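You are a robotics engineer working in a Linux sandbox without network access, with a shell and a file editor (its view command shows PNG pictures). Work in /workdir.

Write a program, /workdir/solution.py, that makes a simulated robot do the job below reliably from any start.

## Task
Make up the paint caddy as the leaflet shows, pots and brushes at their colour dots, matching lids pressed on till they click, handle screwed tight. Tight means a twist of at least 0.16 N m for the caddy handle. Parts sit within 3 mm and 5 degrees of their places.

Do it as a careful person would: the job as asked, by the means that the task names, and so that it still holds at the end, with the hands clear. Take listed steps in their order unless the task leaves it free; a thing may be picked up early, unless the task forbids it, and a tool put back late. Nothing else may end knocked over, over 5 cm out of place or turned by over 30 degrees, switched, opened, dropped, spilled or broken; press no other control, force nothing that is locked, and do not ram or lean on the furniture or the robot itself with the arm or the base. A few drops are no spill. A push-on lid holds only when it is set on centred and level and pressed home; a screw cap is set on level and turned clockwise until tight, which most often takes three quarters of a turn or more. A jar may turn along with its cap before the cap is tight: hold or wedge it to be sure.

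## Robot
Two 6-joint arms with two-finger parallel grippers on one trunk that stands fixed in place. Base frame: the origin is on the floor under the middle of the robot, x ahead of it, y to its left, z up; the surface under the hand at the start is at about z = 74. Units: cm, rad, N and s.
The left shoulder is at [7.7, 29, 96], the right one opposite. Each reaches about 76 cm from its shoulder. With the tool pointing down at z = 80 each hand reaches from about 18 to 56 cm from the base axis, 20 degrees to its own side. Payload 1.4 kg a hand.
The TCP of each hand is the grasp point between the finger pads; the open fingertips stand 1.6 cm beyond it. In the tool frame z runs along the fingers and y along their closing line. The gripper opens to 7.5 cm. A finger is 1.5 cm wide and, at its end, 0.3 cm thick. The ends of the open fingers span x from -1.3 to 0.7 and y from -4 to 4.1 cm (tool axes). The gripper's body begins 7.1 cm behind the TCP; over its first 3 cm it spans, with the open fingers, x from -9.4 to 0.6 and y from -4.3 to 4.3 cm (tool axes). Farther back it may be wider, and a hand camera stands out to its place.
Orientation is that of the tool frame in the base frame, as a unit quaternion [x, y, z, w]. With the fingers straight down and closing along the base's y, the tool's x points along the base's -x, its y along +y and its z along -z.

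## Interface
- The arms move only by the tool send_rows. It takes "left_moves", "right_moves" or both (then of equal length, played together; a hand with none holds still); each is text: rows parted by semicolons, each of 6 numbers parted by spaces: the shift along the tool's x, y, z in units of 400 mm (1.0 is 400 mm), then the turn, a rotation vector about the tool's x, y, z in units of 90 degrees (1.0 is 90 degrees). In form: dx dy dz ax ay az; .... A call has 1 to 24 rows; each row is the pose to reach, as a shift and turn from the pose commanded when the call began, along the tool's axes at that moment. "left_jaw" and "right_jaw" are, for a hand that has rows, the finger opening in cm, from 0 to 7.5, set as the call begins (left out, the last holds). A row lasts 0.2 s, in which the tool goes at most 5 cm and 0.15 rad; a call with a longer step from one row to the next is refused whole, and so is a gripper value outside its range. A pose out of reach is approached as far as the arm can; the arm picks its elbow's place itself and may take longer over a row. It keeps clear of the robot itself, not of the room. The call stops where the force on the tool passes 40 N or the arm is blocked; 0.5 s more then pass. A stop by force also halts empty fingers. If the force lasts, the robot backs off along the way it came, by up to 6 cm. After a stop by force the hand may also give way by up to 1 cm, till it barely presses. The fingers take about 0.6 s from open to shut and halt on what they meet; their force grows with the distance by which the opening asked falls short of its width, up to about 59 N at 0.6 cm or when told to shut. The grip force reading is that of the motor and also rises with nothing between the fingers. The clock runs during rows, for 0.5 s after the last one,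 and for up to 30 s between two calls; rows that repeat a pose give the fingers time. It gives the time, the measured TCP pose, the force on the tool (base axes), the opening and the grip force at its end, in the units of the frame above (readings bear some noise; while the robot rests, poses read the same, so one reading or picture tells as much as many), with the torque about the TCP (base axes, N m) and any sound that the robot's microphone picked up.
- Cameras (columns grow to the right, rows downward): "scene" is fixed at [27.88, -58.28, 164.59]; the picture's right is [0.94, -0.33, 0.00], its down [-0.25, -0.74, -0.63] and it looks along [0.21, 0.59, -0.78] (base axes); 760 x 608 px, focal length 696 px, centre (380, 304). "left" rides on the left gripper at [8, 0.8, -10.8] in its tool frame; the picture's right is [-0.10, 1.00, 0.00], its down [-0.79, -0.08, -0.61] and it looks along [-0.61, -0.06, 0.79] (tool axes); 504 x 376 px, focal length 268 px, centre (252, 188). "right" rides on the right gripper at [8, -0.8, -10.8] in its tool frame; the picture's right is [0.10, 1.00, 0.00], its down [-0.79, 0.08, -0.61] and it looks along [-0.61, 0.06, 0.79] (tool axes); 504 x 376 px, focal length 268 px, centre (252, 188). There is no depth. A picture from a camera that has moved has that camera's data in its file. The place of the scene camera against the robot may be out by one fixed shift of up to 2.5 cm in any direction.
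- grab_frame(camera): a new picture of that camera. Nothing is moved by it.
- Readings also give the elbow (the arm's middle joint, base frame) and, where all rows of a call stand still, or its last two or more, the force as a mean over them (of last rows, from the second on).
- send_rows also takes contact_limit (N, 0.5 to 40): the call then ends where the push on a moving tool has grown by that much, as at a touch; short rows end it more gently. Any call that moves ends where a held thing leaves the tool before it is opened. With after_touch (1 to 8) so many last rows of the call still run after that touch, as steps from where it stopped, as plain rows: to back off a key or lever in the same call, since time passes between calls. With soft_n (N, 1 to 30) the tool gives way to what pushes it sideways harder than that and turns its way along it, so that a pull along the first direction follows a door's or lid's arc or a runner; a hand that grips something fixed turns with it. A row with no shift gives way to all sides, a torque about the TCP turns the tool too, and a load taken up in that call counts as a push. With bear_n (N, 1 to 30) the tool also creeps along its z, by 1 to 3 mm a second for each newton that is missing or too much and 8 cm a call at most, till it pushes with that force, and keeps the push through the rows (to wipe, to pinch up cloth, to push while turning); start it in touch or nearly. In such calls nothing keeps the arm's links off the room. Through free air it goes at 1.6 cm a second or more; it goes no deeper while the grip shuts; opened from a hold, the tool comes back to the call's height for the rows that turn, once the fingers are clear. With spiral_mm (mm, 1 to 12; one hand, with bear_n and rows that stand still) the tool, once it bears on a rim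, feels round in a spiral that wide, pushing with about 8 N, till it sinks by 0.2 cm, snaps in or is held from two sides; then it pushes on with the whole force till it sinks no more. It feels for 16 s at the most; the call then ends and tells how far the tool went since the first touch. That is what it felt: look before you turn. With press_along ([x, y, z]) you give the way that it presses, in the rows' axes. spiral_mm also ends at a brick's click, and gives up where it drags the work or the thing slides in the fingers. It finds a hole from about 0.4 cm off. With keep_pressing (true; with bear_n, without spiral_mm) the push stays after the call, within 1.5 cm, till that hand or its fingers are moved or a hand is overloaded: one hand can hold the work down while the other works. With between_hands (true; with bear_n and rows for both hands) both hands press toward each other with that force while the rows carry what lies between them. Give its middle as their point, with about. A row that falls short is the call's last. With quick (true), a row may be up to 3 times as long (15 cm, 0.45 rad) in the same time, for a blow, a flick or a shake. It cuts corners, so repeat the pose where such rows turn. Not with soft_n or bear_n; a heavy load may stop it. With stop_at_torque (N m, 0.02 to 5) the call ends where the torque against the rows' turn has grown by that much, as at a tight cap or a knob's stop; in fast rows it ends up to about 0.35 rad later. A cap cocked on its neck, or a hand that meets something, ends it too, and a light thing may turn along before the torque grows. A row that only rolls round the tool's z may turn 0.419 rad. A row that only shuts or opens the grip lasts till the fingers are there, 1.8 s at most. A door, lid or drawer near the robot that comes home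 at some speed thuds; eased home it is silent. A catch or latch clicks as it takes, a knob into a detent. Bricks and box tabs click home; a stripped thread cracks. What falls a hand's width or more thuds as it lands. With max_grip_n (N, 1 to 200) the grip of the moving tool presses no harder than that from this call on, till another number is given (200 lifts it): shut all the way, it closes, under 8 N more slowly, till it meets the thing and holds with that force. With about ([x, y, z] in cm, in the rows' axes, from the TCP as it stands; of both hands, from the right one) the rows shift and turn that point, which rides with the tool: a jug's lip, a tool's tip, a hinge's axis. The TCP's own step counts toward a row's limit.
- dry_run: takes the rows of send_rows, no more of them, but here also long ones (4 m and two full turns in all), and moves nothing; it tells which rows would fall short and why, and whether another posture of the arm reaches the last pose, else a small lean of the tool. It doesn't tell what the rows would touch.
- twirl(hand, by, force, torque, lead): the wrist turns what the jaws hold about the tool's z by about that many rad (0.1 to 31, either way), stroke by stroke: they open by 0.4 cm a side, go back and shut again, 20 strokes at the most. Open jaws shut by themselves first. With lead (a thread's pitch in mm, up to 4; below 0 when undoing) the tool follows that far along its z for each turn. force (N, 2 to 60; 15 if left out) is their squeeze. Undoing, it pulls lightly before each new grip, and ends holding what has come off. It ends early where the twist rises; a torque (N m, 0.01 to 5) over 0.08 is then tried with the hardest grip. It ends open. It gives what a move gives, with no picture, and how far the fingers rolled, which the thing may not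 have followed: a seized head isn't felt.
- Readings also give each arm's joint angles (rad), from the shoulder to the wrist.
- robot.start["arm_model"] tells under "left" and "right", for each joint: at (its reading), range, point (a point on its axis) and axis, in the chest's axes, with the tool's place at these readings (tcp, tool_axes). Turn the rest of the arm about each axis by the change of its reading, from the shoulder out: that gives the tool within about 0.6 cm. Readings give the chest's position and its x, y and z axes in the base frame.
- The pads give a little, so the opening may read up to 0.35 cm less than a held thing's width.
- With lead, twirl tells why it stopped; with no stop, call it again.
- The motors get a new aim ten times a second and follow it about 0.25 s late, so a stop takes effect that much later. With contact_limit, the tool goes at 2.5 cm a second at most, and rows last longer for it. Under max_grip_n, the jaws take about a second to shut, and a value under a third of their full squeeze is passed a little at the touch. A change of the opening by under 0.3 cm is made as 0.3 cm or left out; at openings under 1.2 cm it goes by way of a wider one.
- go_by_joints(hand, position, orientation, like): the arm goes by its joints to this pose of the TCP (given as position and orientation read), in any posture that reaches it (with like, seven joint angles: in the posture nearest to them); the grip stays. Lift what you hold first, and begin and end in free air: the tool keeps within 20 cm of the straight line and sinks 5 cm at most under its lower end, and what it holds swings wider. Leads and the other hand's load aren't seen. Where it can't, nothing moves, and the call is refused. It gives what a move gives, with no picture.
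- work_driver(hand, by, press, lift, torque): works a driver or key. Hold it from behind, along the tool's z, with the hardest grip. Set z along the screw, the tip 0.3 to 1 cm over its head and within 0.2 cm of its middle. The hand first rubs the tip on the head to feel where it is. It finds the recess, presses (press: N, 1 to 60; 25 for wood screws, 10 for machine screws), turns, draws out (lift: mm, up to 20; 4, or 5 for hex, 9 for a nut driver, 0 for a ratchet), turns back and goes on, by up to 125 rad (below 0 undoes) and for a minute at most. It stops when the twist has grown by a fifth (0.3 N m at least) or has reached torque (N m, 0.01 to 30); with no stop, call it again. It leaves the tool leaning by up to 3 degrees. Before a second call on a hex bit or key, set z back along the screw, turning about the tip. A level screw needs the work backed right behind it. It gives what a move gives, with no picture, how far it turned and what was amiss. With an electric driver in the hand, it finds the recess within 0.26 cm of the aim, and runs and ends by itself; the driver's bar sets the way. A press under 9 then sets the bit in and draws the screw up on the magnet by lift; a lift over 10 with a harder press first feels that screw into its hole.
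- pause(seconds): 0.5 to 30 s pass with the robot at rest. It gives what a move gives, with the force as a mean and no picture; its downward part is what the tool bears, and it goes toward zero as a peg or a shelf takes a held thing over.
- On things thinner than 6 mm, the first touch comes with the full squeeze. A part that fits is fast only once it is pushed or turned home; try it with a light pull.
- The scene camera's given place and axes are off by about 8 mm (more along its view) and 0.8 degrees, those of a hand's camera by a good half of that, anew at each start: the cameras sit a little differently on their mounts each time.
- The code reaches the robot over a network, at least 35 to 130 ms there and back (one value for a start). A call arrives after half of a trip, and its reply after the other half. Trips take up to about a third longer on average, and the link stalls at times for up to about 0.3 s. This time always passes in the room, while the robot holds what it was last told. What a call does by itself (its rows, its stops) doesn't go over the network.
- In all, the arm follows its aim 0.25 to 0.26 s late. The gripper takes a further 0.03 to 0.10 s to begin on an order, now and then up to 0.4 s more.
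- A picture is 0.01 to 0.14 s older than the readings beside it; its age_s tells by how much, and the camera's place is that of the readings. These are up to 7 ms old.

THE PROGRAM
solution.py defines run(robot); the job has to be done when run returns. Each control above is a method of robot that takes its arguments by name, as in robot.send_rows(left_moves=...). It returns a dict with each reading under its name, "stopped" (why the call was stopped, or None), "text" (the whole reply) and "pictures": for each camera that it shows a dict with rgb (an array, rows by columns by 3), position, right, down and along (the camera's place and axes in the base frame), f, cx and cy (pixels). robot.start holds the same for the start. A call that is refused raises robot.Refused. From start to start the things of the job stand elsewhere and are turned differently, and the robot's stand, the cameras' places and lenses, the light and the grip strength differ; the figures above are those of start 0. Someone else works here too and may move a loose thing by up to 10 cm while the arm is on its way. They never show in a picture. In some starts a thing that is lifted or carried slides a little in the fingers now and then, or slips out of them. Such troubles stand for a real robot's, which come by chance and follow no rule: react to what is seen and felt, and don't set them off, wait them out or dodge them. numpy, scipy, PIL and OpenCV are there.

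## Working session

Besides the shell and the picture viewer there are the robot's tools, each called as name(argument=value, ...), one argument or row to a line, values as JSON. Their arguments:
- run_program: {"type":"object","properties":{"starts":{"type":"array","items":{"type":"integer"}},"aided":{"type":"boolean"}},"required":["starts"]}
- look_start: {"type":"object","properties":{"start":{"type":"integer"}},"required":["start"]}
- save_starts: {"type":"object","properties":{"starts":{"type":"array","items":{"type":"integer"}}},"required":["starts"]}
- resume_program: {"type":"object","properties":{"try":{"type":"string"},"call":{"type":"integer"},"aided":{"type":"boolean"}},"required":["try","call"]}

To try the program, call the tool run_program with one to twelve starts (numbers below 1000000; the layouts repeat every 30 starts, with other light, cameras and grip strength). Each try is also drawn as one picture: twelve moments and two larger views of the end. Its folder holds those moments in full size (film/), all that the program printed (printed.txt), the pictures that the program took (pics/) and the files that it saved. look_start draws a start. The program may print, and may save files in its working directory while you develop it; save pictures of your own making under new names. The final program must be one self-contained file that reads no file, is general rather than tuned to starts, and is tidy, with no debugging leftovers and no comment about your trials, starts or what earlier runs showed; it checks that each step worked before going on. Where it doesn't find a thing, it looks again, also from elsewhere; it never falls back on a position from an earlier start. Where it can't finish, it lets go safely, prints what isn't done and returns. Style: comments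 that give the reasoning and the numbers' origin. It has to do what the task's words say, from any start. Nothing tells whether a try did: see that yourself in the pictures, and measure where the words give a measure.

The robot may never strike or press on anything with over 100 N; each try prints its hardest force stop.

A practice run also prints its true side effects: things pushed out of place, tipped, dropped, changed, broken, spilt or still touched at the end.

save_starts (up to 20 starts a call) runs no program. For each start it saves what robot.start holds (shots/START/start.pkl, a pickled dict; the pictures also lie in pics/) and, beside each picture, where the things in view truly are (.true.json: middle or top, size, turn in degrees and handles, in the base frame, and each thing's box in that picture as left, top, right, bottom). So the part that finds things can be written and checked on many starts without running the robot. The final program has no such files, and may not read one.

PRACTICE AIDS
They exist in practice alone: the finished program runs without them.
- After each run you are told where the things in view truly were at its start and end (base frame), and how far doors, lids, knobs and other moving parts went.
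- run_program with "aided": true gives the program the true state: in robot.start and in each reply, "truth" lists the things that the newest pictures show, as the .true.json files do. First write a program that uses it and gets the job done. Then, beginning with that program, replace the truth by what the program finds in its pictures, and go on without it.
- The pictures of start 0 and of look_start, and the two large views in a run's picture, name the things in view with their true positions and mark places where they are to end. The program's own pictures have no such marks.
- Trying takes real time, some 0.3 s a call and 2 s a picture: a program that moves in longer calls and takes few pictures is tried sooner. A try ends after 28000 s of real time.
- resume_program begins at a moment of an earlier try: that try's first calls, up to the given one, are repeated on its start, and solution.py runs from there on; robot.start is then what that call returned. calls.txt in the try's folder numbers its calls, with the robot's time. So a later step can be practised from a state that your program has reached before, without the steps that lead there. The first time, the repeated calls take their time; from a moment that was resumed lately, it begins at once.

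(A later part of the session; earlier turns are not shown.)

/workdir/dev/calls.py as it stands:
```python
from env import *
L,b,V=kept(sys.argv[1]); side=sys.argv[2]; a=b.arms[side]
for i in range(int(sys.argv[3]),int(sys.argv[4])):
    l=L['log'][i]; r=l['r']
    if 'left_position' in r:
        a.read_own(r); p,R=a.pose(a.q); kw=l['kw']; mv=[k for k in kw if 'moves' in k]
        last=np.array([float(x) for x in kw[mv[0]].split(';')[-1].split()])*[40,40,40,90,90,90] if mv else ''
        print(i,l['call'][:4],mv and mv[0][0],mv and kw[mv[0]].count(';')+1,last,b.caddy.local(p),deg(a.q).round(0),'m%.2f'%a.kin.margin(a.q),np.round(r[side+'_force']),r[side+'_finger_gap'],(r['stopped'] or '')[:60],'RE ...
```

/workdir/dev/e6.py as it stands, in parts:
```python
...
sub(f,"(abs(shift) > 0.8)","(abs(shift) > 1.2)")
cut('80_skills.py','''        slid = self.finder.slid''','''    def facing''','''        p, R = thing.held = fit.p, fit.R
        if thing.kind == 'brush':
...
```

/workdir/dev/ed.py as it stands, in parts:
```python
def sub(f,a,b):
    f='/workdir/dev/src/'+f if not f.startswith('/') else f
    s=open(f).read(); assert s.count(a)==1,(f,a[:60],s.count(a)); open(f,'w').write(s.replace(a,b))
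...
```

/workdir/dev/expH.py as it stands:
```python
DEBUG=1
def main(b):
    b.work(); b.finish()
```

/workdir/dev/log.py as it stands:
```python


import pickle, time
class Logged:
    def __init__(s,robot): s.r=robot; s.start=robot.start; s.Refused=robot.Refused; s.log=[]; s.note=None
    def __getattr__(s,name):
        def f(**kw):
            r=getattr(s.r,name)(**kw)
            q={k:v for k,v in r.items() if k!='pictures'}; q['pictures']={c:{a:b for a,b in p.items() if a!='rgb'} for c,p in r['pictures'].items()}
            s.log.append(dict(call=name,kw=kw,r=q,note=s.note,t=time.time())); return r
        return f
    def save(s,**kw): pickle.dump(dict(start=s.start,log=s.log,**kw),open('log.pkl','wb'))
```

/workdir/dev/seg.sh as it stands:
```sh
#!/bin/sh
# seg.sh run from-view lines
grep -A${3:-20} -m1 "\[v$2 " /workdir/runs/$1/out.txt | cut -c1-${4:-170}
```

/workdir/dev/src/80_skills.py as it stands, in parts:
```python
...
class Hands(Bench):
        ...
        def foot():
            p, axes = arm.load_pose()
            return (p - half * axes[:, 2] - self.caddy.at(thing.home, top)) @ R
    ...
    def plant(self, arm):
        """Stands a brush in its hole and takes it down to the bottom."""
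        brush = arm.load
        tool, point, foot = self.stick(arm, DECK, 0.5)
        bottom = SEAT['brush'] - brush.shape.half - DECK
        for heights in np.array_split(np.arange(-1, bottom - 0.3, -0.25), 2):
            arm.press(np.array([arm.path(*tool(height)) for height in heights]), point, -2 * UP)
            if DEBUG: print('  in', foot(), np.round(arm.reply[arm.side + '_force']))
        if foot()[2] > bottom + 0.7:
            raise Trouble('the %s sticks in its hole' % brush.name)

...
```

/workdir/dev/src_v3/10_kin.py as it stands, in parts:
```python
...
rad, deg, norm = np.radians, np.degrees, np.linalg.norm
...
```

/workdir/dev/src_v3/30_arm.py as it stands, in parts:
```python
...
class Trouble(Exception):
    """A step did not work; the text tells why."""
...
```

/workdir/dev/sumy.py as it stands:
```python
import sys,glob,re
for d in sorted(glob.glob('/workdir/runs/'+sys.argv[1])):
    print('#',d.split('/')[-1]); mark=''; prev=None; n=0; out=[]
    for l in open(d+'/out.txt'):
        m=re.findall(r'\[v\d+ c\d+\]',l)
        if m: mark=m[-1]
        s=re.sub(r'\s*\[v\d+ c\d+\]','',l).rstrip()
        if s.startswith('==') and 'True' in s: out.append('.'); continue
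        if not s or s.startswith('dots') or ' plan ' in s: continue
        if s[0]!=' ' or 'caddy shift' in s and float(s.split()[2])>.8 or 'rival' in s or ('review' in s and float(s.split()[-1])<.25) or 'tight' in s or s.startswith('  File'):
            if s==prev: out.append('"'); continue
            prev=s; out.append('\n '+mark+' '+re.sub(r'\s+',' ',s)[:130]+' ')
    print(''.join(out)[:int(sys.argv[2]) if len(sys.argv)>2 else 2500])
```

```bash
cd /workdir/dev; python - <<'E'
from ed import *
sub('80_skills.py','''        if foot()[2] > bottom + 0.7:
            raise Trouble('the %s sticks in its hole' % brush.name)''','''        if foot()[2] > bottom + 0.55 or norm(foot()[:2]) > 0.6:
            raise Trouble('the %s does not reach the bottom of its hole' % brush.name)''')
E
./build.sh aid.py expH.py
```

```text
2387 ../solution.py
```

run_program(
  starts=[220,221,222,223,224,225,226,227,228,229],
  aided=true,
)

```text
start 220: the program ran to its end; ended at 1495 s after 864 calls; force stops 0; side effects: none; picture: runs/034_start220/film.png
truly, at the start (base frame, cm): white paint pot middle [54.9, 38.6, 77.0], turned 95.0 degrees; yellow paint pot middle [39.0, 34.7, 75.8], turned 84.0 degrees; red paint pot middle [47.1, 49.1, 77.0], turned 1.0 degrees; blue paint pot middle [54.6, 31.1, 77.0], turned 93.0 degrees; green paint pot middle [32.0, 33.6, 76.1], turned -94.0 degrees; black paint pot middle [51.6, 57.3, 77.0], turned 69.0 degrees; orange paintbrush middle [61.2, -11.0, 83.3], turned -90.0 degrees; purple paintbrush middle [61.2, -7.0, 83.3], turned -90.0 degrees; teal paintbrush middle [61.2, -15.0, 83.3], turned -90.0 degrees; rinse beaker middle [71.1, -10.1, 78.2], turned 73.0 degrees; white pot lid middle [38.5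, -18.5, 74.5], turned 158.0 degrees; yellow pot lid middle [54.2, -7.0, 75.4], turned -90.0 degrees; red pot lid middle [50.2, -30.2, 75.4], turned 58.0 degrees; blue pot lid middle [54.2, -23.0, 75.4], turned -90.0 degrees; green pot lid middle [40.3, -11.8, 74.5], turned 3.0 degrees; black pot lid middle [55.0, -16.8, 75.4], turned -128.0 degrees
truly, at the end (base frame, cm): white paint pot middle [58.9, 24.8, 78.4], turned 79.0 degrees; yellow paint pot middle [58.9, 18.4, 78.4], turned 77.0 degrees; red paint pot middle [58.8, 12.1, 78.4], turned -47.0 degrees; blue paint pot middle [50.5, 24.9, 78.4], turned 102.0 degrees; green paint pot middle [50.5, 18.4, 78.4], turned -119.0 degrees; black paint pot middle [50.5, 12.2, 78.4], turned 10.0 degrees; orange paintbrush middle [59.9, 7.5, 84.0], turned -72.0 degrees; purple paintbrush middle [59.9, 4.7, 84.0], turned -37.0 degrees; teal paintbrush middle [60.0, 1.9, 84.0], turned -6.0 degrees; rinse beaker middle [51.1, 4.4, 79.6], turned 63.0 degrees; white pot lid middle [58.9, 24.8, 80.5], turned -145.0 degrees; yellow pot lid middle [58.9, 18.4, 80.5], turned -81.0 degrees; red pot lid middle [58.8, 12.1, 80.5], turned -169.0 degrees; blue pot lid middle [50.5, 24.9, 80.5], turned -55.0 degrees; green pot lid middle [50.5, 18.4, 80.5], turned 37.0 degrees; black pot lid middle [50.5, 12.2, 80.5], turned -91.0 degrees

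start 221: the program ran to its end; ended at 1467 s after 843 calls; force stops 0; side effects: none; picture: runs/034_start221/film.png
truly, at the start (base frame, cm): white paint pot middle [54.7, 28.0, 77.0], turned -90.0 degrees; yellow paint pot middle [48.2, 21.7, 77.0], turned -127.0 degrees; red paint pot middle [46.0, 41.7, 77.0], turned -13.0 degrees; blue paint pot middle [54.7, 20.0, 77.0], turned -90.0 degrees; green paint pot middle [31.7, 34.9, 76.1], turned 165.0 degrees; black paint pot middle [52.6, 38.5, 77.0], turned 70.0 degrees; orange paintbrush middle [61.2, -26.0, 83.3], turned -90.0 degrees; purple paintbrush middle [61.2, -22.0, 83.3], turned -90.0 degrees; teal paintbrush middle [61.2, -30.0, 83.3], turned -90.0 degrees; rinse beaker middle [67.1, -30.3, 78.2], turned 64.0 degrees; white pot lid middle [46.7, -30.0, 75.4], turned -90.0 degrees; yellow pot lid middle [54.2, -22.0, 75.4], turned -90.0 degrees; red pot lid middle [35.6, -31.9, 74.5], turned 43.0 degrees; blue pot lid middle [54.6, -40.5, 75.4], turned -30.0 degrees; green pot lid middle [37.6, -2.9, 74.5], turned -36.0 degrees; black pot lid middle [54.3, -29.2, 75.4], turned -149.0 degrees
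truly, at the end (base frame, cm): white paint pot middle [58.8, 9.8, 78.4], turned -109.0 degrees; yellow paint pot middle [59.0, 3.5, 78.4], turned -146.0 degrees; red paint pot middle [58.9, -2.9, 78.4], turned -58.0 degrees; blue paint pot middle [50.6, 9.9, 78.4], turned -103.0 degrees; green paint pot middle [50.5, 3.4, 78.4], turned 93.0 degrees; black paint pot middle [50.5, -3.0, 78.4], turned 32.0 degrees; orange paintbrush middle [60.0, -7.6, 84.0], turned -77.0 degrees; purple paintbrush middle [60.0, -10.4, 84.0], turned -19.0 degrees; teal paintbrush middle [59.9, -13.2, 84.0], turned -4.0 degrees; rinse beaker middle [51.1, -10.6, 79.6], turned 41.0 degrees; white pot lid middle [58.8, 9.8, 80.5], turned -61.0 degrees; yellow pot lid middle [59.0, 3.5, 80.5], turned -71.0 degrees; red pot lid middle [58.9, -2.9, 80.5], turned 90.0 degrees; blue pot lid middle [50.6, 9.9, 80.5], turned 18.0 degrees; green pot lid middle [50.5, 3.4, 80.5], turned -17.0 degrees; black pot lid middle [50.5, -3.0, 80.5], turned -121.0 degrees

start 222: the program ran to its end; ended at 1336 s after 798 calls; force stops 0; side effects: none; picture: runs/034_start222/film.png
truly, at the start (base frame, cm): white paint pot middle [50.7, 40.5, 77.0], turned 176.0 degrees; yellow paint pot middle [40.9, 28.7, 76.1], turned 11.0 degrees; red paint pot middle [30.0, 47.2, 76.1], turned -122.0 degrees; blue paint pot middle [54.9, 32.7, 77.0], turned -163.0 degrees; green paint pot middle [32.6, 37.5, 76.1], turned -162.0 degrees; black paint pot middle [54.7, 51.0, 77.0], turned -90.0 degrees; orange paintbrush middle [61.2, -11.0, 83.3], turned -90.0 degrees; purple paintbrush middle [61.2, -7.0, 83.3], turned -90.0 degrees; teal paintbrush middle [61.2, -15.0, 83.3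], turned -90.0 degrees; rinse beaker middle [70.5, -14.3, 78.2], turned 167.0 degrees; white pot lid middle [45.0, -11.8, 75.4], turned -173.0 degrees; yellow pot lid middle [51.8, -9.0, 75.4], turned 28.0 degrees; red pot lid middle [47.1, -26.5, 75.4], turned 50.0 degrees; blue pot lid middle [54.2, -23.0, 75.4], turned -90.0 degrees; green pot lid middle [30.8, 2.7, 74.5], turned 171.0 degrees; black pot lid middle [54.6, -17.0, 75.4], turned -130.0 degrees
truly, at the end (base frame, cm): white paint pot middle [58.9, 24.8, 78.4], turned 158.0 degrees; yellow paint pot middle [58.9, 18.3, 78.4], turned -2.0 degrees; red paint pot middle [58.9, 12.1, 78.4], turned 151.0 degrees; blue paint pot middle [50.5, 24.8, 78.4], turned -167.0 degrees; green paint pot middle [50.5, 18.3, 78.4], turned 169.0 degrees; black paint pot middle [50.5, 12.1, 78.4], turned -135.0 degrees; orange paintbrush middle [59.9, 7.4, 84.0], turned -55.0 degrees; purple paintbrush middle [59.9, 4.6, 84.0], turned -47.0 degrees; teal paintbrush middle [59.9, 1.8, 84.0], turned -42.0 degrees; rinse beaker middle [51.0, 4.3, 79.6], turned 146.0 degrees; white pot lid middle [58.9, 24.8, 80.5], turned -133.0 degrees; yellow pot lid middle [58.9, 18.3, 80.5], turned 58.0 degrees; red pot lid middle [58.9, 12.1, 80.5], turned 89.0 degrees; blue pot lid middle [50.5, 24.8, 80.5], turned 23.0 degrees; green pot lid middle [50.5, 18.3, 80.5], turned -148.0 degrees; black pot lid middle [50.5, 12.1, 80.5], turned -105.0 degrees

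start 223: the program ran to its end; ended at 1559 s after 915 calls; force stops 0; side effects: none; picture: runs/034_start223/film.png
truly, at the start (base frame, cm): white paint pot middle [55.1, 36.2, 77.0], turned -177.0 degrees; yellow paint pot middle [46.7, 30.0, 77.0], turned -90.0 degrees; red paint pot middle [34.6, 34.0, 76.1], turned 62.0 degrees; blue paint pot middle [54.7, 30.0, 77.0], turned -90.0 degrees; green paint pot middle [49.3, 35.4, 77.0], turned -109.0 degrees; black paint pot middle [56.0, 49.5, 77.0], turned -84.0 degrees; orange paintbrush middle [61.2, -16.0, 83.3], turned -90.0 degrees; purple paintbrush middle [61.2, -12.0, 83.3], turned -90.0 degrees; teal paintbrush middle [61.2, -20.0, 83.3], turned -90.0 degrees; rinse beaker middle [67.0, -14.3, 78.2], turned -115.0 degrees; white pot lid middle [35.0, -9.1, 74.5], turned 113.0 degrees; yellow pot lid middle [54.2, -12.0, 75.4], turned -90.0 degrees; red pot lid middle [36.6, -21.9, 74.5], turned -146.0 degrees; blue pot lid middle [49.8, -35.3, 75.4], turned -12.0 degrees; green pot lid middle [45.3, -10.8, 75.4], turned 108.0 degrees; black pot lid middle [53.1, -21.0, 75.4], turned 57.0 degrees
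truly, at the end (base frame, cm): white paint pot middle [59.0, 19.8, 78.4], turned 167.0 degrees; yellow paint pot middle [58.9, 13.3, 78.4], turned -131.0 degrees; red paint pot middle [59.0, 7.0, 78.4], turned 0.0 degrees; blue paint pot middle [50.5, 19.8, 78.4], turned -108.0 degrees; green paint pot middle [50.6, 13.3, 78.4], turned -135.0 degrees; black paint pot middle [50.6, 7.0, 78.4], turned -131.0 degrees; orange paintbrush middle [60.0, 2.4, 84.0], turned -52.0 degrees; purple paintbrush middle [60.0, -0.4, 84.0], turned -31.0 degrees; teal paintbrush middle [60.0, -3.2, 84.0], turned -15.0 degrees; rinse beaker middle [51.1, -0.6, 79.6], turned -53.0 degrees; white pot lid middle [59.0, 19.8, 80.5], turned 155.0 degrees; yellow pot lid middle [58.9, 13.3, 80.5], turned -58.0 degrees; red pot lid middle [59.0, 7.0, 80.5], turned -112.0 degrees; blue pot lid middle [50.5, 19.8, 80.5], turned 115.0 degrees; green pot lid middle [50.6, 13.3, 80.5], turned 138.0 degrees; black pot lid middle [50.6, 7.0, 80.5], turned 86.0 degrees

start 224: the program ran to its end; ended at 1409 s after 864 calls; force stops 0; side effects: none; picture: runs/034_start224/film.png
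truly, at the start (base frame, cm): white paint pot middle [54.7, 38.0, 77.0], turned -90.0 degrees; yellow paint pot middle [38.7, 28.5, 75.8], turned 90.0 degrees; red paint pot middle [36.4, 47.3, 76.1], turned -149.0 degrees; blue paint pot middle [54.7, 30.0, 77.0], turned -90.0 degrees; green paint pot middle [25.0, 25.4, 76.1], turned -8.0 degrees; black paint pot middle [50.9, 45.1, 77.0], turned 115.0 degrees; orange paintbrush middle [61.2, -16.0, 83.3], turned -90.0 degrees; purple paintbrush middle [61.2, -12.0, 83.3], turned -90.0 degrees; teal paintbrush middle [61.2, -20.0, 83.3], turned -90.0 degrees; white pot lid middle [34.4, -12.9, 74.5], turned -11.0 degrees; yellow pot lid middle [54.2, -12.0, 75.4], turned -90.0 degrees; red pot lid middle [37.3, -27.5, 74.5], turned -116.0 degrees; blue pot lid middle [54.2, -28.0, 75.4], turned -90.0 degrees; green pot lid middle [46.7, -12.0, 75.4], turned -90.0 degrees; black pot lid middle [52.9, -19.3, 75.4], turned -28.0 degrees; caddy handle middle [63.7, 38.7, 76.2], turned -7.0 degrees
truly, at the end (base frame, cm): white paint pot middle [59.0, 19.8, 78.4], turned -103.0 degrees; yellow paint pot middle [59.0, 13.3, 78.4], turned 13.0 degrees; red paint pot middle [58.9, 7.0, 78.4], turned 155.0 degrees; blue paint pot middle [50.6, 19.9, 78.4], turned -104.0 degrees; green paint pot middle [50.6, 13.3, 78.4], turned 33.0 degrees; black paint pot middle [50.6, 7.1, 78.4], turned 82.0 degrees; orange paintbrush middle [60.0, 2.4, 84.0], turned -51.0 degrees; purple paintbrush middle [60.0, -0.4, 84.0], turned -34.0 degrees; teal paintbrush middle [60.0, -3.2, 84.0], turned -35.0 degrees; rinse beaker middle [51.1, -0.7, 79.6], turned -47.0 degrees; white pot lid middle [59.0, 19.8, 80.5], turned 31.0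 degrees; yellow pot lid middle [59.0, 13.3, 80.5], turned -58.0 degrees; red pot lid middle [58.9, 7.0, 80.5], turned -86.0 degrees; blue pot lid middle [50.6, 19.9, 80.5], turned -41.0 degrees; green pot lid middle [50.6, 13.3, 80.5], turned -53.0 degrees; black pot lid middle [50.6, 7.1, 80.5], turned 8.0 degrees

start 225: the program ran to its end; ended at 1550 s after 932 calls; force stops 1, the hardest at 40 N; side effects: none; picture: runs/034_start225/film.png
truly, at the start (base frame, cm): white paint pot middle [52.4, 29.2, 77.0], turned -54.0 degrees; yellow paint pot middle [49.2, 19.1, 77.0], turned -120.0 degrees; red paint pot middle [29.8, 35.6, 76.1], turned 33.0 degrees; blue paint pot middle [54.7, 20.0, 77.0], turned -90.0 degrees; green paint pot middle [46.7, 28.0, 77.0], turned -90.0 degrees; black paint pot middle [52.2, 37.6, 77.0], turned -120.0 degrees; orange paintbrush middle [61.2, -26.0, 83.3], turned -90.0 degrees; purple paintbrush middle [61.2, -22.0, 83.3], turned -90.0 degrees; teal paintbrush middle [61.2, -30.0, 83.3], turned -90.0 degrees; rinse beaker middle [70.1, -35.2, 78.2], turned -10.0 degrees; white pot lid middle [46.7, -30.0, 75.4], turned -90.0 degrees; yellow pot lid middle [54.7, -19.4, 75.4], turned -49.0 degrees; red pot lid middle [35.4, -43.4, 74.5], turned -6.0 degrees; blue pot lid middle [55.6, -40.1, 75.4], turned -92.0 degrees; green pot lid middle [31.7, -23.6, 74.5], turned 43.0 degrees; black pot lid middle [54.2, -30.0, 75.4], turned -90.0 degrees
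truly, at the end (base frame, cm): white paint pot middle [59.0, 9.9, 78.4], turned -79.0 degrees; yellow paint pot middle [58.9, 3.5, 78.4], turned -137.0 degrees; red paint pot middle [58.9, -3.0, 78.4], turned -73.0 degrees; blue paint pot middle [50.6, 9.9, 78.4], turned -110.0 degrees; green paint pot middle [50.6, 3.5, 78.4], turned -115.0 degrees; black paint pot middle [50.5, -3.0, 78.4], turned -165.0 degrees; orange paintbrush middle [60.0, -7.6, 84.0], turned -50.0 degrees; purple paintbrush middle [60.0, -10.4, 84.0], turned -15.0 degrees; teal paintbrush middle [60.0, -13.2, 84.0], turned -13.0 degrees; rinse beaker middle [51.1, -10.7, 79.6], turned -6.0 degrees; white pot lid middle [59.0, 9.9, 80.5], turned -63.0 degrees; yellow pot lid middle [58.9, 3.5, 80.5], turned -36.0 degrees; red pot lid middle [58.9, -3.0, 80.5], turned 55.0 degrees; blue pot lid middle [50.6, 9.9, 80.5], turned -40.0 degrees; green pot lid middle [50.6, 3.5, 80.5], turned 42.0 degrees; black pot lid middle [50.5, -3.0, 80.5], turned -58.0 degrees

start 226: the program ran to its end; ended at 1324 s after 790 calls; force stops 0; side effects: none; picture: runs/034_start226/film.png
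truly, at the start (base frame, cm): white paint pot middle [54.7, 28.0, 77.0], turned -90.0 degrees; yellow paint pot middle [40.1, 21.3, 76.1], turned 135.0 degrees; red paint pot middle [30.3, 41.1, 76.1], turned -46.0 degrees; blue paint pot middle [53.8, 22.4, 77.0], turned -6.0 degrees; green paint pot middle [39.2, 33.5, 76.1], turned 47.0 degrees; black paint pot middle [48.7, 37.4, 77.0], turned -176.0 degrees; orange paintbrush middle [61.2, -26.0, 83.3], turned -90.0 degrees; purple paintbrush middle [61.2, -22.0, 83.3], turned -90.0 degrees; teal paintbrush middle [61.2, -30.0, 83.3], turned -90.0 degrees; rinse beaker middle [66.8, -38.3, 78.2], turned -55.0 degrees; white pot lid middle [45.3, -31.6, 75.4], turned -53.0 degrees; yellow pot lid middle [50.7, -23.2, 75.4], turned -119.0 degrees; red pot lid middle [25.8, -33.1, 74.5], turned -53.0 degrees; blue pot lid middle [55.9, -36.6, 75.4], turned -49.0 degrees; green pot lid middle [43.4, -23.5, 75.4], turned 153.0 degrees; black pot lid middle [54.2, -30.0, 75.4], turned -90.0 degrees
truly, at the end (base frame, cm): white paint pot middle [58.9, 9.9, 78.4], turned -108.0 degrees; yellow paint pot middle [58.9, 3.5, 78.4], turned 117.0 degrees; red paint pot middle [59.0, -2.9, 78.4], turned -134.0 degrees; blue paint pot middle [50.5, 9.9, 78.4], turned -25.0 degrees; green paint pot middle [50.6, 3.5, 78.4], turned 9.0 degrees; black paint pot middle [50.6, -2.9, 78.4], turned 132.0 degrees; orange paintbrush middle [60.0, -7.5, 84.0], turned -50.0 degrees; purple paintbrush middle [60.0, -10.3, 84.0], turned -16.0 degrees; teal paintbrush middle [60.0, -13.1, 84.0], turned -22.0 degrees; rinse beaker middle [51.2, -10.6, 79.6], turned -41.0 degrees; white pot lid middle [58.9, 9.9, 80.5], turned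 -26.0 degrees; yellow pot lid middle [58.9, 3.5, 80.5], turned -101.0 degrees; red pot lid middle [59.0, -2.9, 80.5], turned 46.0 degrees; blue pot lid middle [50.5, 9.9, 80.5], turned 3.0 degrees; green pot lid middle [50.6, 3.5, 80.5], turned 175.0 degrees; black pot lid middle [50.6, -2.9, 80.5], turned -59.0 degrees

start 227: the program ran to its end; ended at 1437 s after 831 calls; force stops 0; side effects: none; picture: runs/034_start227/film.png
truly, at the start (base frame, cm): white paint pot middle [52.9, 33.1, 77.0], turned -21.0 degrees; yellow paint pot middle [45.0, 28.8, 77.0], turned 53.0 degrees; red paint pot middle [29.7, 46.0, 76.1], turned -47.0 degrees; blue paint pot middle [53.4, 26.9, 77.0], turned -30.0 degrees; green paint pot middle [37.5, 26.8, 76.1], turned -94.0 degrees; black paint pot middle [49.3, 46.0, 77.0], turned 55.0 degrees; orange paintbrush middle [61.2, -16.0, 83.3], turned -90.0 degrees; purple paintbrush middle [61.2, -12.0, 83.3], turned -90.0 degrees; teal paintbrush middle [61.2, -20.0, 83.3], turned -90.0 degrees; rinse beaker middle [68.9, -23.4, 78.2], turned 130.0 degrees; white pot lid middle [44.1, -18.1, 75.4], turned 147.0 degrees; yellow pot lid middle [54.9, -10.6, 75.4], turned -19.0 degrees; red pot lid middle [46.4, -31.8, 75.4], turned 38.0 degrees; blue pot lid middle [54.2, -28.0, 75.4], turned -90.0 degrees; green pot lid middle [44.7, -9.3, 75.4], turned -141.0 degrees; black pot lid middle [54.2, -20.0, 75.4], turned -90.0 degrees
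truly, at the end (base frame, cm): white paint pot middle [58.9, 19.7, 78.4], turned -36.0 degrees; yellow paint pot middle [58.9, 13.3, 78.4], turned 31.0 degrees; red paint pot middle [58.9, 7.0, 78.4], turned -132.0 degrees; blue paint pot middle [50.6, 19.7, 78.4], turned -50.0 degrees; green paint pot middle [50.6, 13.3, 78.4], turned -113.0 degrees; black paint pot middle [50.6, 7.0, 78.4], turned 9.0 degrees; orange paintbrush middle [60.0, 2.3, 84.0], turned -55.0 degrees; purple paintbrush middle [59.9, -0.5, 84.0], turned -40.0 degrees; teal paintbrush middle [59.9, -3.3, 84.0], turned -26.0 degrees; rinse beaker middle [51.1, -0.7, 79.6], turned 115.0 degrees; white pot lid middle [58.9, 19.7, 80.5], turned -172.0 degrees; yellow pot lid middle [58.9, 13.3, 80.5], turned -22.0 degrees; red pot lid middle [58.9, 7.0, 80.5], turned 71.0 degrees; blue pot lid middle [50.6, 19.7, 80.5], turned -37.0 degrees; green pot lid middle [50.6, 13.3, 80.5], turned -140.0 degrees; black pot lid middle [50.6, 7.0, 80.5], turned -63.0 degrees

start 228: the program ran to its end; ended at 1342 s after 798 calls; force stops 0; side effects: none; picture: runs/034_start228/film.png
truly, at the start (base frame, cm): white paint pot middle [55.5, 39.7, 77.0], turned -50.0 degrees; yellow paint pot middle [36.7, 20.1, 76.1], turned 81.0 degrees; red paint pot middle [32.9, 42.2, 76.1], turned -130.0 degrees; blue paint pot middle [52.4, 32.1, 77.0], turned -126.0 degrees; green paint pot middle [45.5, 37.1, 77.0], turned -17.0 degrees; black paint pot middle [53.2, 46.3, 77.0], turned -32.0 degrees; orange paintbrush middle [61.2, -16.0, 83.3], turned -90.0 degrees; purple paintbrush middle [61.2, -12.0, 83.3], turned -90.0 degrees; teal paintbrush middle [61.2, -20.0, 83.3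], turned -90.0 degrees; rinse beaker middle [66.3, -26.9, 78.2], turned 177.0 degrees; white pot lid middle [47.5, -18.0, 75.4], turned -11.0 degrees; yellow pot lid middle [54.9, -9.2, 75.4], turned -71.0 degrees; red pot lid middle [32.9, -28.7, 74.5], turned -92.0 degrees; blue pot lid middle [54.5, -30.9, 75.4], turned -58.0 degrees; green pot lid middle [32.3, -14.4, 74.5], turned 22.0 degrees; black pot lid middle [54.2, -20.0, 75.4], turned -90.0 degrees
truly, at the end (base frame, cm): white paint pot middle [58.9, 19.8, 78.4], turned -91.0 degrees; yellow paint pot middle [59.0, 13.3, 78.4], turned 78.0 degrees; red paint pot middle [59.0, 6.9, 78.4], turned 169.0 degrees; blue paint pot middle [50.6, 19.9, 78.4], turned -146.0 degrees; green paint pot middle [50.6, 13.4, 78.4], turned -50.0 degrees; black paint pot middle [50.6, 7.1, 78.4], turned -79.0 degrees; orange paintbrush middle [60.0, 2.4, 84.0], turned -50.0 degrees; purple paintbrush middle [60.0, -0.4, 84.0], turned -43.0 degrees; teal paintbrush middle [59.9, -3.2, 84.0], turned -31.0 degrees; rinse beaker middle [51.1, -0.6, 79.6], turned -176.0 degrees; white pot lid middle [58.9, 19.8, 80.5], turned 24.0 degrees; yellow pot lid middle [59.0, 13.3, 80.5], turned -87.0 degrees; red pot lid middle [59.0, 6.9, 80.5], turned -30.0 degrees; blue pot lid middle [50.6, 19.9, 80.5], turned 3.0 degrees; green pot lid middle [50.6, 13.4, 80.5], turned 66.0 degrees; black pot lid middle [50.6, 7.1, 80.5], turned -64.0 degrees

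start 229: the program ran to its end; ended at 1282 s after 774 calls; force stops 0; side effects: none; picture: runs/034_start229/film.png
truly, at the start (base frame, cm): white paint pot middle [54.7, 38.0, 77.0], turned -90.0 degrees; yellow paint pot middle [46.7, 30.0, 77.0], turned -90.0 degrees; red paint pot middle [50.5, 52.2, 77.0], turned -95.0 degrees; blue paint pot middle [54.1, 29.0, 77.0], turned 69.0 degrees; green paint pot middle [46.8, 40.3, 77.0], turned 129.0 degrees; black paint pot middle [54.7, 46.0, 77.0], turned -90.0 degrees; orange paintbrush middle [61.2, -16.0, 83.3], turned -90.0 degrees; purple paintbrush middle [61.2, -12.0, 83.3], turned -90.0 degrees; teal paintbrush middle [61.2, -20.0, 83.3], turned -90.0 degrees; rinse beaker middle [64.2, -25.9, 78.2], turned -25.0 degrees; white pot lid middle [30.4, -12.8, 74.5], turned -49.0 degrees; yellow pot lid middle [55.8, -12.6, 75.4], turned -92.0 degrees; red pot lid middle [38.8, -23.0, 74.5], turned -174.0 degrees; green pot lid middle [28.4, -2.0, 74.5], turned -60.0 degrees; caddy handle middle [72.3, 33.4, 76.2], turned 64.0 degrees
truly, at the end (base frame, cm): white paint pot middle [59.0, 19.9, 78.4], turned -101.0 degrees; yellow paint pot middle [59.0, 13.4, 78.4], turned -111.0 degrees; red paint pot middle [59.0, 7.0, 78.4], turned -154.0 degrees; blue paint pot middle [50.6, 19.8, 78.4], turned 57.0 degrees; green paint pot middle [50.6, 13.4, 78.4], turned 104.0 degrees; black paint pot middle [50.6, 7.1, 78.4], turned -131.0 degrees; orange paintbrush middle [60.0, 2.4, 84.0], turned -52.0 degrees; purple paintbrush middle [60.0, -0.4, 84.0], turned -45.0 degrees; teal paintbrush middle [60.0, -3.2, 84.0], turned -35.0 degrees; rinse beaker middle [51.1, -0.6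, 79.6], turned -47.0 degrees; white pot lid middle [59.0, 19.9, 80.5], turned 6.0 degrees; yellow pot lid middle [59.0, 13.4, 80.5], turned -82.0 degrees; red pot lid middle [59.0, 7.0, 80.5], turned -139.0 degrees; blue pot lid middle [50.6, 19.8, 80.5], turned 97.0 degrees; green pot lid middle [50.6, 13.4, 80.5], turned -24.0 degrees; black pot lid middle [50.6, 7.1, 80.5], turned -8.0 degrees
```

```bash
cd /workdir/dev; python sumy.py '034*' 1500 | grep -v "made up"; grep -h -A1 "TRUE" ../runs/034*/out.txt | grep -B1 footed | grep -v "^--" | paste - - | python -c "
import sys,re,numpy as np
r=[]
for l in sys.stdin:
    g=[np.array(x.split(),float) for x in re.findall(r'\[([-\d. e+]+)\]',l)]; r.append(g[-1]-g[0])
print(len(r),np.percentile(r,(0,50,100),axis=0).round(2))"
```

```text
# 034_start220
.........
 [v71 c386] the blue lid does not go over the neck of its pot .
 [v77 c425] the green lid does not go over the neck of its pot ......
 [v118 c685]  tight 1450.0 [ 0.03 -0.04 0.03 0.07 0.07 0.03 0. 0.07 0.32 0.31 0.18 0.28] 0.09 .
# 034_start221
......
 [v48 c239] the caddy is not seen where it was ..........
 [v112 c674]  tight 1450.0 [0.01 0. 0.03 0.02 0.04 0.02 0.02 0.04 0.04 0.27 0.34 0.56] 0.1 .
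# 034_start222
................
 [v105 c603]  tight 1445.0 [0.04 0.05 0. 0.05 0.01 0.02 0.04 0.15 0.21 0.29 0.28 0.53] 0.07 .
# 034_start223
......
 [v50 c242] the white lid did not click ..........
 [v117 c693]  tight 1460.0 [ 0.08 0.05 0.04 0.01 0.05 0.05 -0.01 0.01 0.1 0.44 0.43 0.31] 0.095 .
# 034_start224
................
 [v107 c624]  tight 1440.0 [0.04 0.02 0.05 0.05 0.04 0.04 0.13 0.19 0.2 0.28 0.28 0.52] 0.10500000000000001 .
# 034_start225
..
 [v32 c132]  review blue pot 0.11 
 [v32 c132] search blue pot ........
 [v69 c365] the right arm was stopped: stopped in row 5 (right hand): the force on the tool passed its limit at 40 N (the readings are from af ......
 [v115 c671] the right arm was stopped: out of reach 
 [v121 c709]  tight 1450.0 [ 0.04 0.01 -0. 0.01 0.03 0.01 0.04 0.01 0.06 0.28 0.32 0.4 ] 0.105 .
# 034_start226
..
 [v32 c131] search white pot ..............
 [v108 c612]  tight 1445.0 [ 0.08 0.09 0.02 0.06 0.09 0.07 0.06 -0.03 0.09 0.3 0.36 0.5 ] 0.07 .
# 034_start227
................
 [v104 c609]  tight 1435.0 [0.04 0.05 0.02 0.01 0.05 0.04 0.04 0.1 0.17 0.24 0.3 0.29] 0.09 .
# 034_start228
................
 [v108 c627]  tight 1465.0 [0.03 0. 0. 0. 0.01 0.05 0.25 0.27 0.12 0.26 0.31 0.5 ] 0.11 .
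# 034_start229
................
 [v102 c579]  tight 1445.0 [ 0.01 0.02 0.03 0.02 -0.01 0.01 0.03 0.03 0.21 0.24 0.26 0.49] 0.085 .
40 [[-0.17 -0.13 -0.19]
 [ 0.06 -0.03 -0.02]
 [ 0.2   0.14  0.29]]
```

```bash
cd /workdir/dev; ./seg.sh 034_start225 66 30 220; python calls.py 034_start225 right 360 382 | cut -c1-230; echo;  ./seg.sh 034_start225 112 16 200; python calls.py 034_start225 right 668 682 | cut -c1-200
```

```text
  [v66 c346]  held 71 71 [ 0.    0.03 -0.2 ] [-0.2  1.2  0.1]
  [v67 c350]  held 71 72 [ 0.03  0.02 -0.04] [ 0.3 -0.1 -0.4]
  over [-0.28 -0.05  1.12] [-0.3 -8.1  0.1]
    [-0.35 -0.04  0.18] [-0.2 -7.8  0.1]
    [0.13 0.09 0.08] [-0.2 -8.   0.2]
    [ 0.12 -0.02  0.15] [-0.3 -0.7  0.1]
  in [ 0.12 -0.02  0.15] [-0.3 -0.7  0.1]
  pressed 13 [-0.05 -0.01 -0.17] [-0.    0.01  1.  ] True
  [v68 c362]  in place? blue lid 71 91 0.61 [-0.04  0.21 -0.01] [-0.01  0.    1.  ]
    TRUE [0.1 0.1 2.1] tilt 0 yaw -40.0 [79.9, 81.0]
== blue lid True clock 583
green lid plan 4.2 right 0.03 25 40 1 None
  [v69 c365]  confirm 0.93 [ 0.12  0.11 -0.1 ] [ 0.01 -0.03  0.62]
the right arm was stopped: stopped in row 5 (right hand): the force on the tool passed its limit at 40 N (the readings are from after the stop); the commanded pose is now the measured one
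green lid plan 4.7 right 0.03 30 40 1 None
  [v70 c375]  confirm 0.91 [0.01 0.01 0.  ] [-0.08 -0.12  0.65]
  at [-0.82 -0.34  0.23] gap 3.86 28.1
  [v71 c386]  held 65 67 [ 0.06  0.04 -0.17] [ 0.5 -0.7 -0.3]
  [v72 c389]  held 61 66 [ 0.04 -0.02 -0.07] [-0.3  0.2  0.3]
  over [-0.23 -0.02  1.2 ] [ 0.4 -8.2  0. ]
    [-0.53  0.07  0.09] [ 0.4 -7.6  0.1]
    [ 0.18 -0.03  0.03] [ 0.3 -8.5  0. ]
    [0.29 0.05 0.03] [ 0.8 -1.3  0.1]
  in [0.29 0.05 0.03] [ 0.8 -1.3  0.1]
  pressed 13 [-0.09  0.03 -0.21] [ 0.   -0.01  1.  ] True
  [v73 c402]  in place? green lid 73 89 0.51 [0.05 0.05 0.  ] [-0.   -0.01  1.  ]
    TRUE [0.1 0.1 2.1] tilt 0 yaw 42.0 [79.9, 81.0]
== green lid True clock 642
black lid plan 4.1 right 0.03 30 0 1 None
  [v74 c405]  confirm 0.77 [ 0.17 -0.02 -0.08] [-0.06 -0.01 -4.74]
  at [0.14 0.09 0.2 ] gap 3.86 28.2
360 paus [] []  [-5.16  5.63  6.91] [43. 51. 64. 26.  3.  4.] m0.26 [ 7.  5. -2.] 5.07  
362 send r 19 [ 30.84 -15.79 -17.3    1.21  10.13  -4.14] [-23.71 -27.68   2.54] [ 11.  -2. 151.   7. -11. -28.] m0.43 [ 4.  2. -2.] 6.57  
363 paus [] []  [-23.71 -27.68   2.53] [ 11.  -2. 151.   7. -11. -28.] m0.43 [5. 3. 0.] 6.57  
365 send r 7 [ 2.38  0.95  4.24 -0.65  3.83  1.61] [-23.57 -27.23  -1.43] [ 12.   9. 152.  -5. -11. -27.] m0.40 [ 1. -1.  4.] 5.59  
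366 send r 6 [ 0.05  0.07  1.44 -0.2  -0.52 -0.06] [-23.84 -27.23  -2.45] [ 12.  12. 152.  -7. -11. -27.] m0.40 [-2. -1.  5.] 5.57 stopped in row 5 (right hand): the force on the tool passed  
367 go_b [] []  [-23.82 -27.25  -2.41] [ 12.  12. 152.  -6. -11. -27.] m0.40 [ 0.  1. -2.] 5.57  
368 paus [] []  [-23.83 -27.25  -2.41] [ 12.  12. 152.  -6. -11. -27.] m0.40 [-0.  1. -2.] 5.59  
369 paus [] []  [-23.83 -27.24  -2.41] [ 12.  12. 152.  -6. -11. -27.] m0.40 [ 2.  0. -3.] 5.59  
370 send r 1 [-0.2  -0.16  0.22  0.14 -0.39 -0.06] [-23.81 -27.28  -2.42] [ 12.  12. 152.  -7. -11. -27.] m0.40 [ 0.  0. -1.] 5.59  
371 send r 7 [-2.24 -0.39 -3.35  0.6  -1.19 -0.26] [-23.39 -27.19   0.95] [ 12.   3. 150.   3. -11. -27.] m0.44 [ 0. -0. -5.] 5.59  
372 send r 7 [ 0.7  -0.28 -1.35  0.66 -6.86 -0.94] [-23.83 -27.93   2.31] [  8.  -4. 155.   1. -15. -29.] m0.36 [ 4.  3. -1.] 6.57  
373 paus [] []  [-23.84 -27.95   2.31] [  8.  -4. 155.   1. -15. -29.] m0.36 [ 5.  3. -1.] 6.57  
375 send r 7 [ 2.45  0.9   3.83 -0.36  3.34  1.77] [-23.79 -27.42  -1.63] [  9.   8. 156. -12. -14. -28.] m0.32 [ 0. -2.  3.] 5.59  
376 send r 6 [ 0.04 -0.09  1.41  0.25 -0.57 -0.13] [-23.97 -27.28  -2.56] [ 10.  11. 156. -14. -14. -27.] m0.32 [-7. -3. 20.] 5.57  
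377 send r 6 [-0.67  0.28 -0.36 -1.24 -1.47 -0.03] [-23.96 -27.25  -2.5 ] [ 10.  11. 157. -14. -14. -27.] m0.32 [-4. -3. 14.] 5.57  
378 send r 6 [-0.13  0.02 -0.03 -0.12 -0.3  -0.05] [-23.96 -27.23  -2.5 ] [ 10.  11. 157. -14. -14. -27.] m0.32 [-4. -3. 13.] 5.57  
379 send r 3 [ 0.71 -0.44  0.3   0.87  1.72 -0.33] [-23.93 -27.32  -2.58] [ 10.  11. 157. -14. -14. -27.] m0.32 [-11.  -2.  25.] 5.55  
380 send r 1 [-0.09  0.11 -0.75 -0.14  0.55  0.79] [-23.93 -27.36  -2.49] [ 10.  11. 156. -14. -14. -27.] m0.32 [-5. -0.  6.] 5.57  
381 send r 1 [0. 0. 0. 0. 0. 0.] [-23.87 -27.37  -2.46] [ 10.  11. 156. -14. -14. -27.] m0.32 [-2. -0.  1.] 3.86  

  [v112 c656]  [v113 c659]  watched 2 104 121 0.52 [-0.13  0.05 -0.01] [0.21 0.94 0.39] [array([ 28., -12.,  -5.]), array([ 10., -26., -11.])] mid [-0.05  0.01  7.98]
  footed [-0.05  0.01  7.98]
  over [ 0.02 -0.04  0.5 ] [0.28 0.17 0.01]
  in [-0.16 -0.02 -0.6 ] [1. 1. 3.]
  in [ 0.14 -0.03 -0.78] [-0.  1.  1.]
  [v114 c667]  [v115 c671]  watched 2 91 109 0.40 [-0.02 -0.02  0.04] [-0.32  0.7   0.17] [array([31., -5., -2.]), array([ 10., -26., -12.])] mid [ 0.09 -0.    5.9 ]
  footed [ 0.09 -0.    5.9 ]
  foot [ 0.04 -0.   -0.75]
  range [ 57.5 -12.5]
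the right arm was stopped: out of reach
  [v116 c687]  [v117 c690]  in place? brown handle 168 186 0.28 [ 0.06 -0.02  0.39] [ 0. -0.  1.]
brown handle plan 3.1 right 4.1 40 40 1 None
  [v118 c694]  confirm 0.83 [-0.1   0.    0.08] [ 0.2   0.05 -0.12]
  at [ 0.08 -0.05  0.13] gap 3.08 39.6
  [v119 c702]  held 139 145 [-0.06 -0.02 -0.03] [ 0.5  0.4 -0.2]
  [v120 c706]  [v121 c709]  watched 2 95 118 0.43 [0.09 0.   0.06] [-0.04  1.75  0.32] [array([ 10., -26., -12.]), array([32.,  1., -2.])] mid [ 0.09 -0.    5.94]
  footed [ 0.09 -0.    5.94]
668 send l 3 [ 0.05 -0.26  0.01 -0.03 -0.42 -0.72] [-0.31 -3.25 10.3 ] [ 34.  33. 103. -20.   5.   4.] m0.61 [ 0. -1.  3.] 2.98  
669 paus [] []  [-0.31 -3.25 10.3 ] [ 34.  33. 103. -20.   5.   4.] m0.61 [-0. -1.  2.] 2.98  
671 send r 1 [0. 0. 0. 0. 0. 0.] [-0.33 -3.24 10.31] [ 34.  33. 103. -20.   5.   4.] m0.61 [ 1. -0.  2.] 3.0  
672 send r 2 [1.99 0.26 0.55 9.54 1.98 4.85] [-0.41 -3.18 10.19] [ 35.  33. 103. -20.   9.   6.] m0.61 [2. 0. 5.] 3.0  REACH
673 go_b [] []  [-0.25 -3.26 10.39] [ 35.  33. 103. -20.   9.   6.] m0.61 [ 0. -1.  0.] 3.0  
674 send r 2 [ 4.9  -0.26  0.44  2.98  5.26  0.37] [-0.38 -3.2  10.23] [ 35.  33. 104. -20.  10.   7.] m0.61 [2. 1. 5.] 3.0  REACH
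675 go_b [] []  [-0.28 -3.24 10.37] [ 35.  33. 103. -20.  10.   7.] m0.61 [ 0. -1.  0.] 3.0  
676 paus [] []  [-0.28 -3.23 10.38] [ 35.  33. 103. -20.  10.   7.] m0.61 [ 1.  0. -1.] 3.0  
677 paus [] []  [-0.28 -3.23 10.38] [ 35.  33. 103. -20.  10.   7.] m0.61 [ 1. -0. -0.] 3.0  
678 send r 1 [-0.37 -0.05  0.08 -0.04 -0.79  0.07] [-0.23 -3.29 10.39] [ 35.  33. 103. -20.  10.   7.] m0.61 [ 1.  0. -2.] 3.0  
679 send r 1 [0. 0. 0. 0. 0. 0.] [-0.25 -3.26 10.4 ] [ 35.  33. 103. -20.  10.   7.] m0.61 [ 0. -0. -1.] 4.2  
680 send r 2 [0. 0. 0. 0. 0. 0.] [-0.25 -3.26 10.4 ] [ 35.  33. 103. -20.  10.   7.] m0.61 [ 0. -2. -0.] 4.2  
681 send r 7 [-2.12  0.02 -4.2   0.74  0.73  0.62] [-2.   -4.13 13.89] [ 35.  26. 106. -16.  10.   7.] m0.63 [ 6.  2. -2.] 4.2  
```

```bash
cd /workdir/dev; ls; wc -l src/*; cat build.sh; cat final.py; cat head.txt
```

```text
a1.py
a2.py
aid.py
armsS.pkl
base.py
build.sh
cal.pkl
calls.py
cams.pkl
cmds.py
crop.py
e1.py
e2.py
e3.py
e4.py
e5.py
e6.py
e7.py
ed.py
env.py
exp1.py
exp2.py
exp3.py
expA.py
expB.py
expC.py
expD.py
expE.py
expF.py
expG.py
expH.py
expI.py
expJ.py
expK.py
expL.py
feat.pkl
final.py
fits.pkl
fits.txt
fits2.pkl
fitshape.py
head.txt
kin.py
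lastT.py
load.py
log.py
mont.py
seg.sh
show.py
src
src_v1
src_v2
src_v3
sumy.py
sv.py
t1.py
t10.py
t11.py
t12.py
t13.py
t14.py
t15.py
t16.py
t17.py
t18.py
t19.py
t2.py
t20.py
t21.py
t22.py
t23.py
t24.py
t25.py
t26.py
t27.py
t28.py
t29.py
t3.py
t30.py
t31.py
t32.py
t33.py
t34.py
t35.py
t36.py
t37.py
t38.py
t39.py
t4.py
t40.py
t5.py
t50.py
t51.py
t52.py
t53.py
t54.py
t55.py
t56.py
t57.py
t58.py
t59.py
t6.py
t60.py
t61.py
t62.py
t63.py
t64.py
t65.py
t66.py
t67.py
t68.py
t7.py
t70.pkl
t70.py
t71.py
t72.py
t73.py
t74.py
t75.pkl
t75.py
t76.py
t77.py
t78.py
t79.py
t8.py
t80.pkl
t80.py
t81.pkl
t81.py
t82.py
t82b.py
t83.py
t84.py
t85.py
t86.py
t87.py
t9.py
t90.py
t91.pkl
t91.py
t92.pkl
t92.py
t93.py
t94.py
t95.py
t96.py
t97.py
t98.pkl
t98.py
t99.py
truths.py
vis0.py
zoom.py
   117 src/10_kin.py
   163 src/20_vision.py
   308 src/30_arm.py
   134 src/40_caddy.py
   120 src/45_things.py
   371 src/47_find.py
   119 src/50_plan.py
   122 src/55_grasp.py
   288 src/70_bench.py
   345 src/80_skills.py
   258 src/85_job.py
  2345 total
#!/bin/sh
cd /workdir/dev; cat src/[1-8]*.py log.py "$@" > ../solution.py; python -m py_compile ../solution.py && wc -l ../solution.py
import glob,re,sys
s=open('/workdir/dev/head.txt').read()+''.join(open(f).read() for f in sorted(glob.glob('/workdir/dev/src/[1-8]*.py')))
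s=re.sub(r'(?m)^ *if DEBUG.*\n','',s)
def sub(a,b):
    global s
    assert s.count(a)==1,a; s=s.replace(a,b)
i=s.index('\n        def where():'); j=s.index('        for steps, down, forth in stages:'); s=s[:i]+s[j:]
sub("        at = arm.pose()[0] - p\n","")
sub("self.errors, self.misfit = result.x, result.fun","self.errors = result.x")
sub("for thing, (rating, p, R) in zip","for thing, (_, p, R) in zip")
assert 'DEBUG' not in s and 'tell(' not in s
open('/workdir/solution.py','w').write(s); compile(s,'s','exec'); print(s.count('\n'),max(map(len,s.split('\n'))))
"""Makes up the paint caddy: pots, lids, beaker, brushes and handle, in the leaflet's order.

The arms are soft and their readings are off by degrees, so the caddy itself serves as the measure. Each hand first looks
at it from several sides, which gives a model of that arm's errors; every later picture of the caddy refines the model.
All loose things are bodies of revolution. They are found by colour and outline, looked at again just before they are
taken, measured in the fingers, led into their seats by touch and then checked in a picture. What has been moved, has
slid or has fallen is looked for and taken anew.

Units are cm, rad, N and N m; angles are in degrees where they are written as plain numbers. Sizes of the caddy, the things
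and the fingers were measured in calibrated pictures.
"""
```

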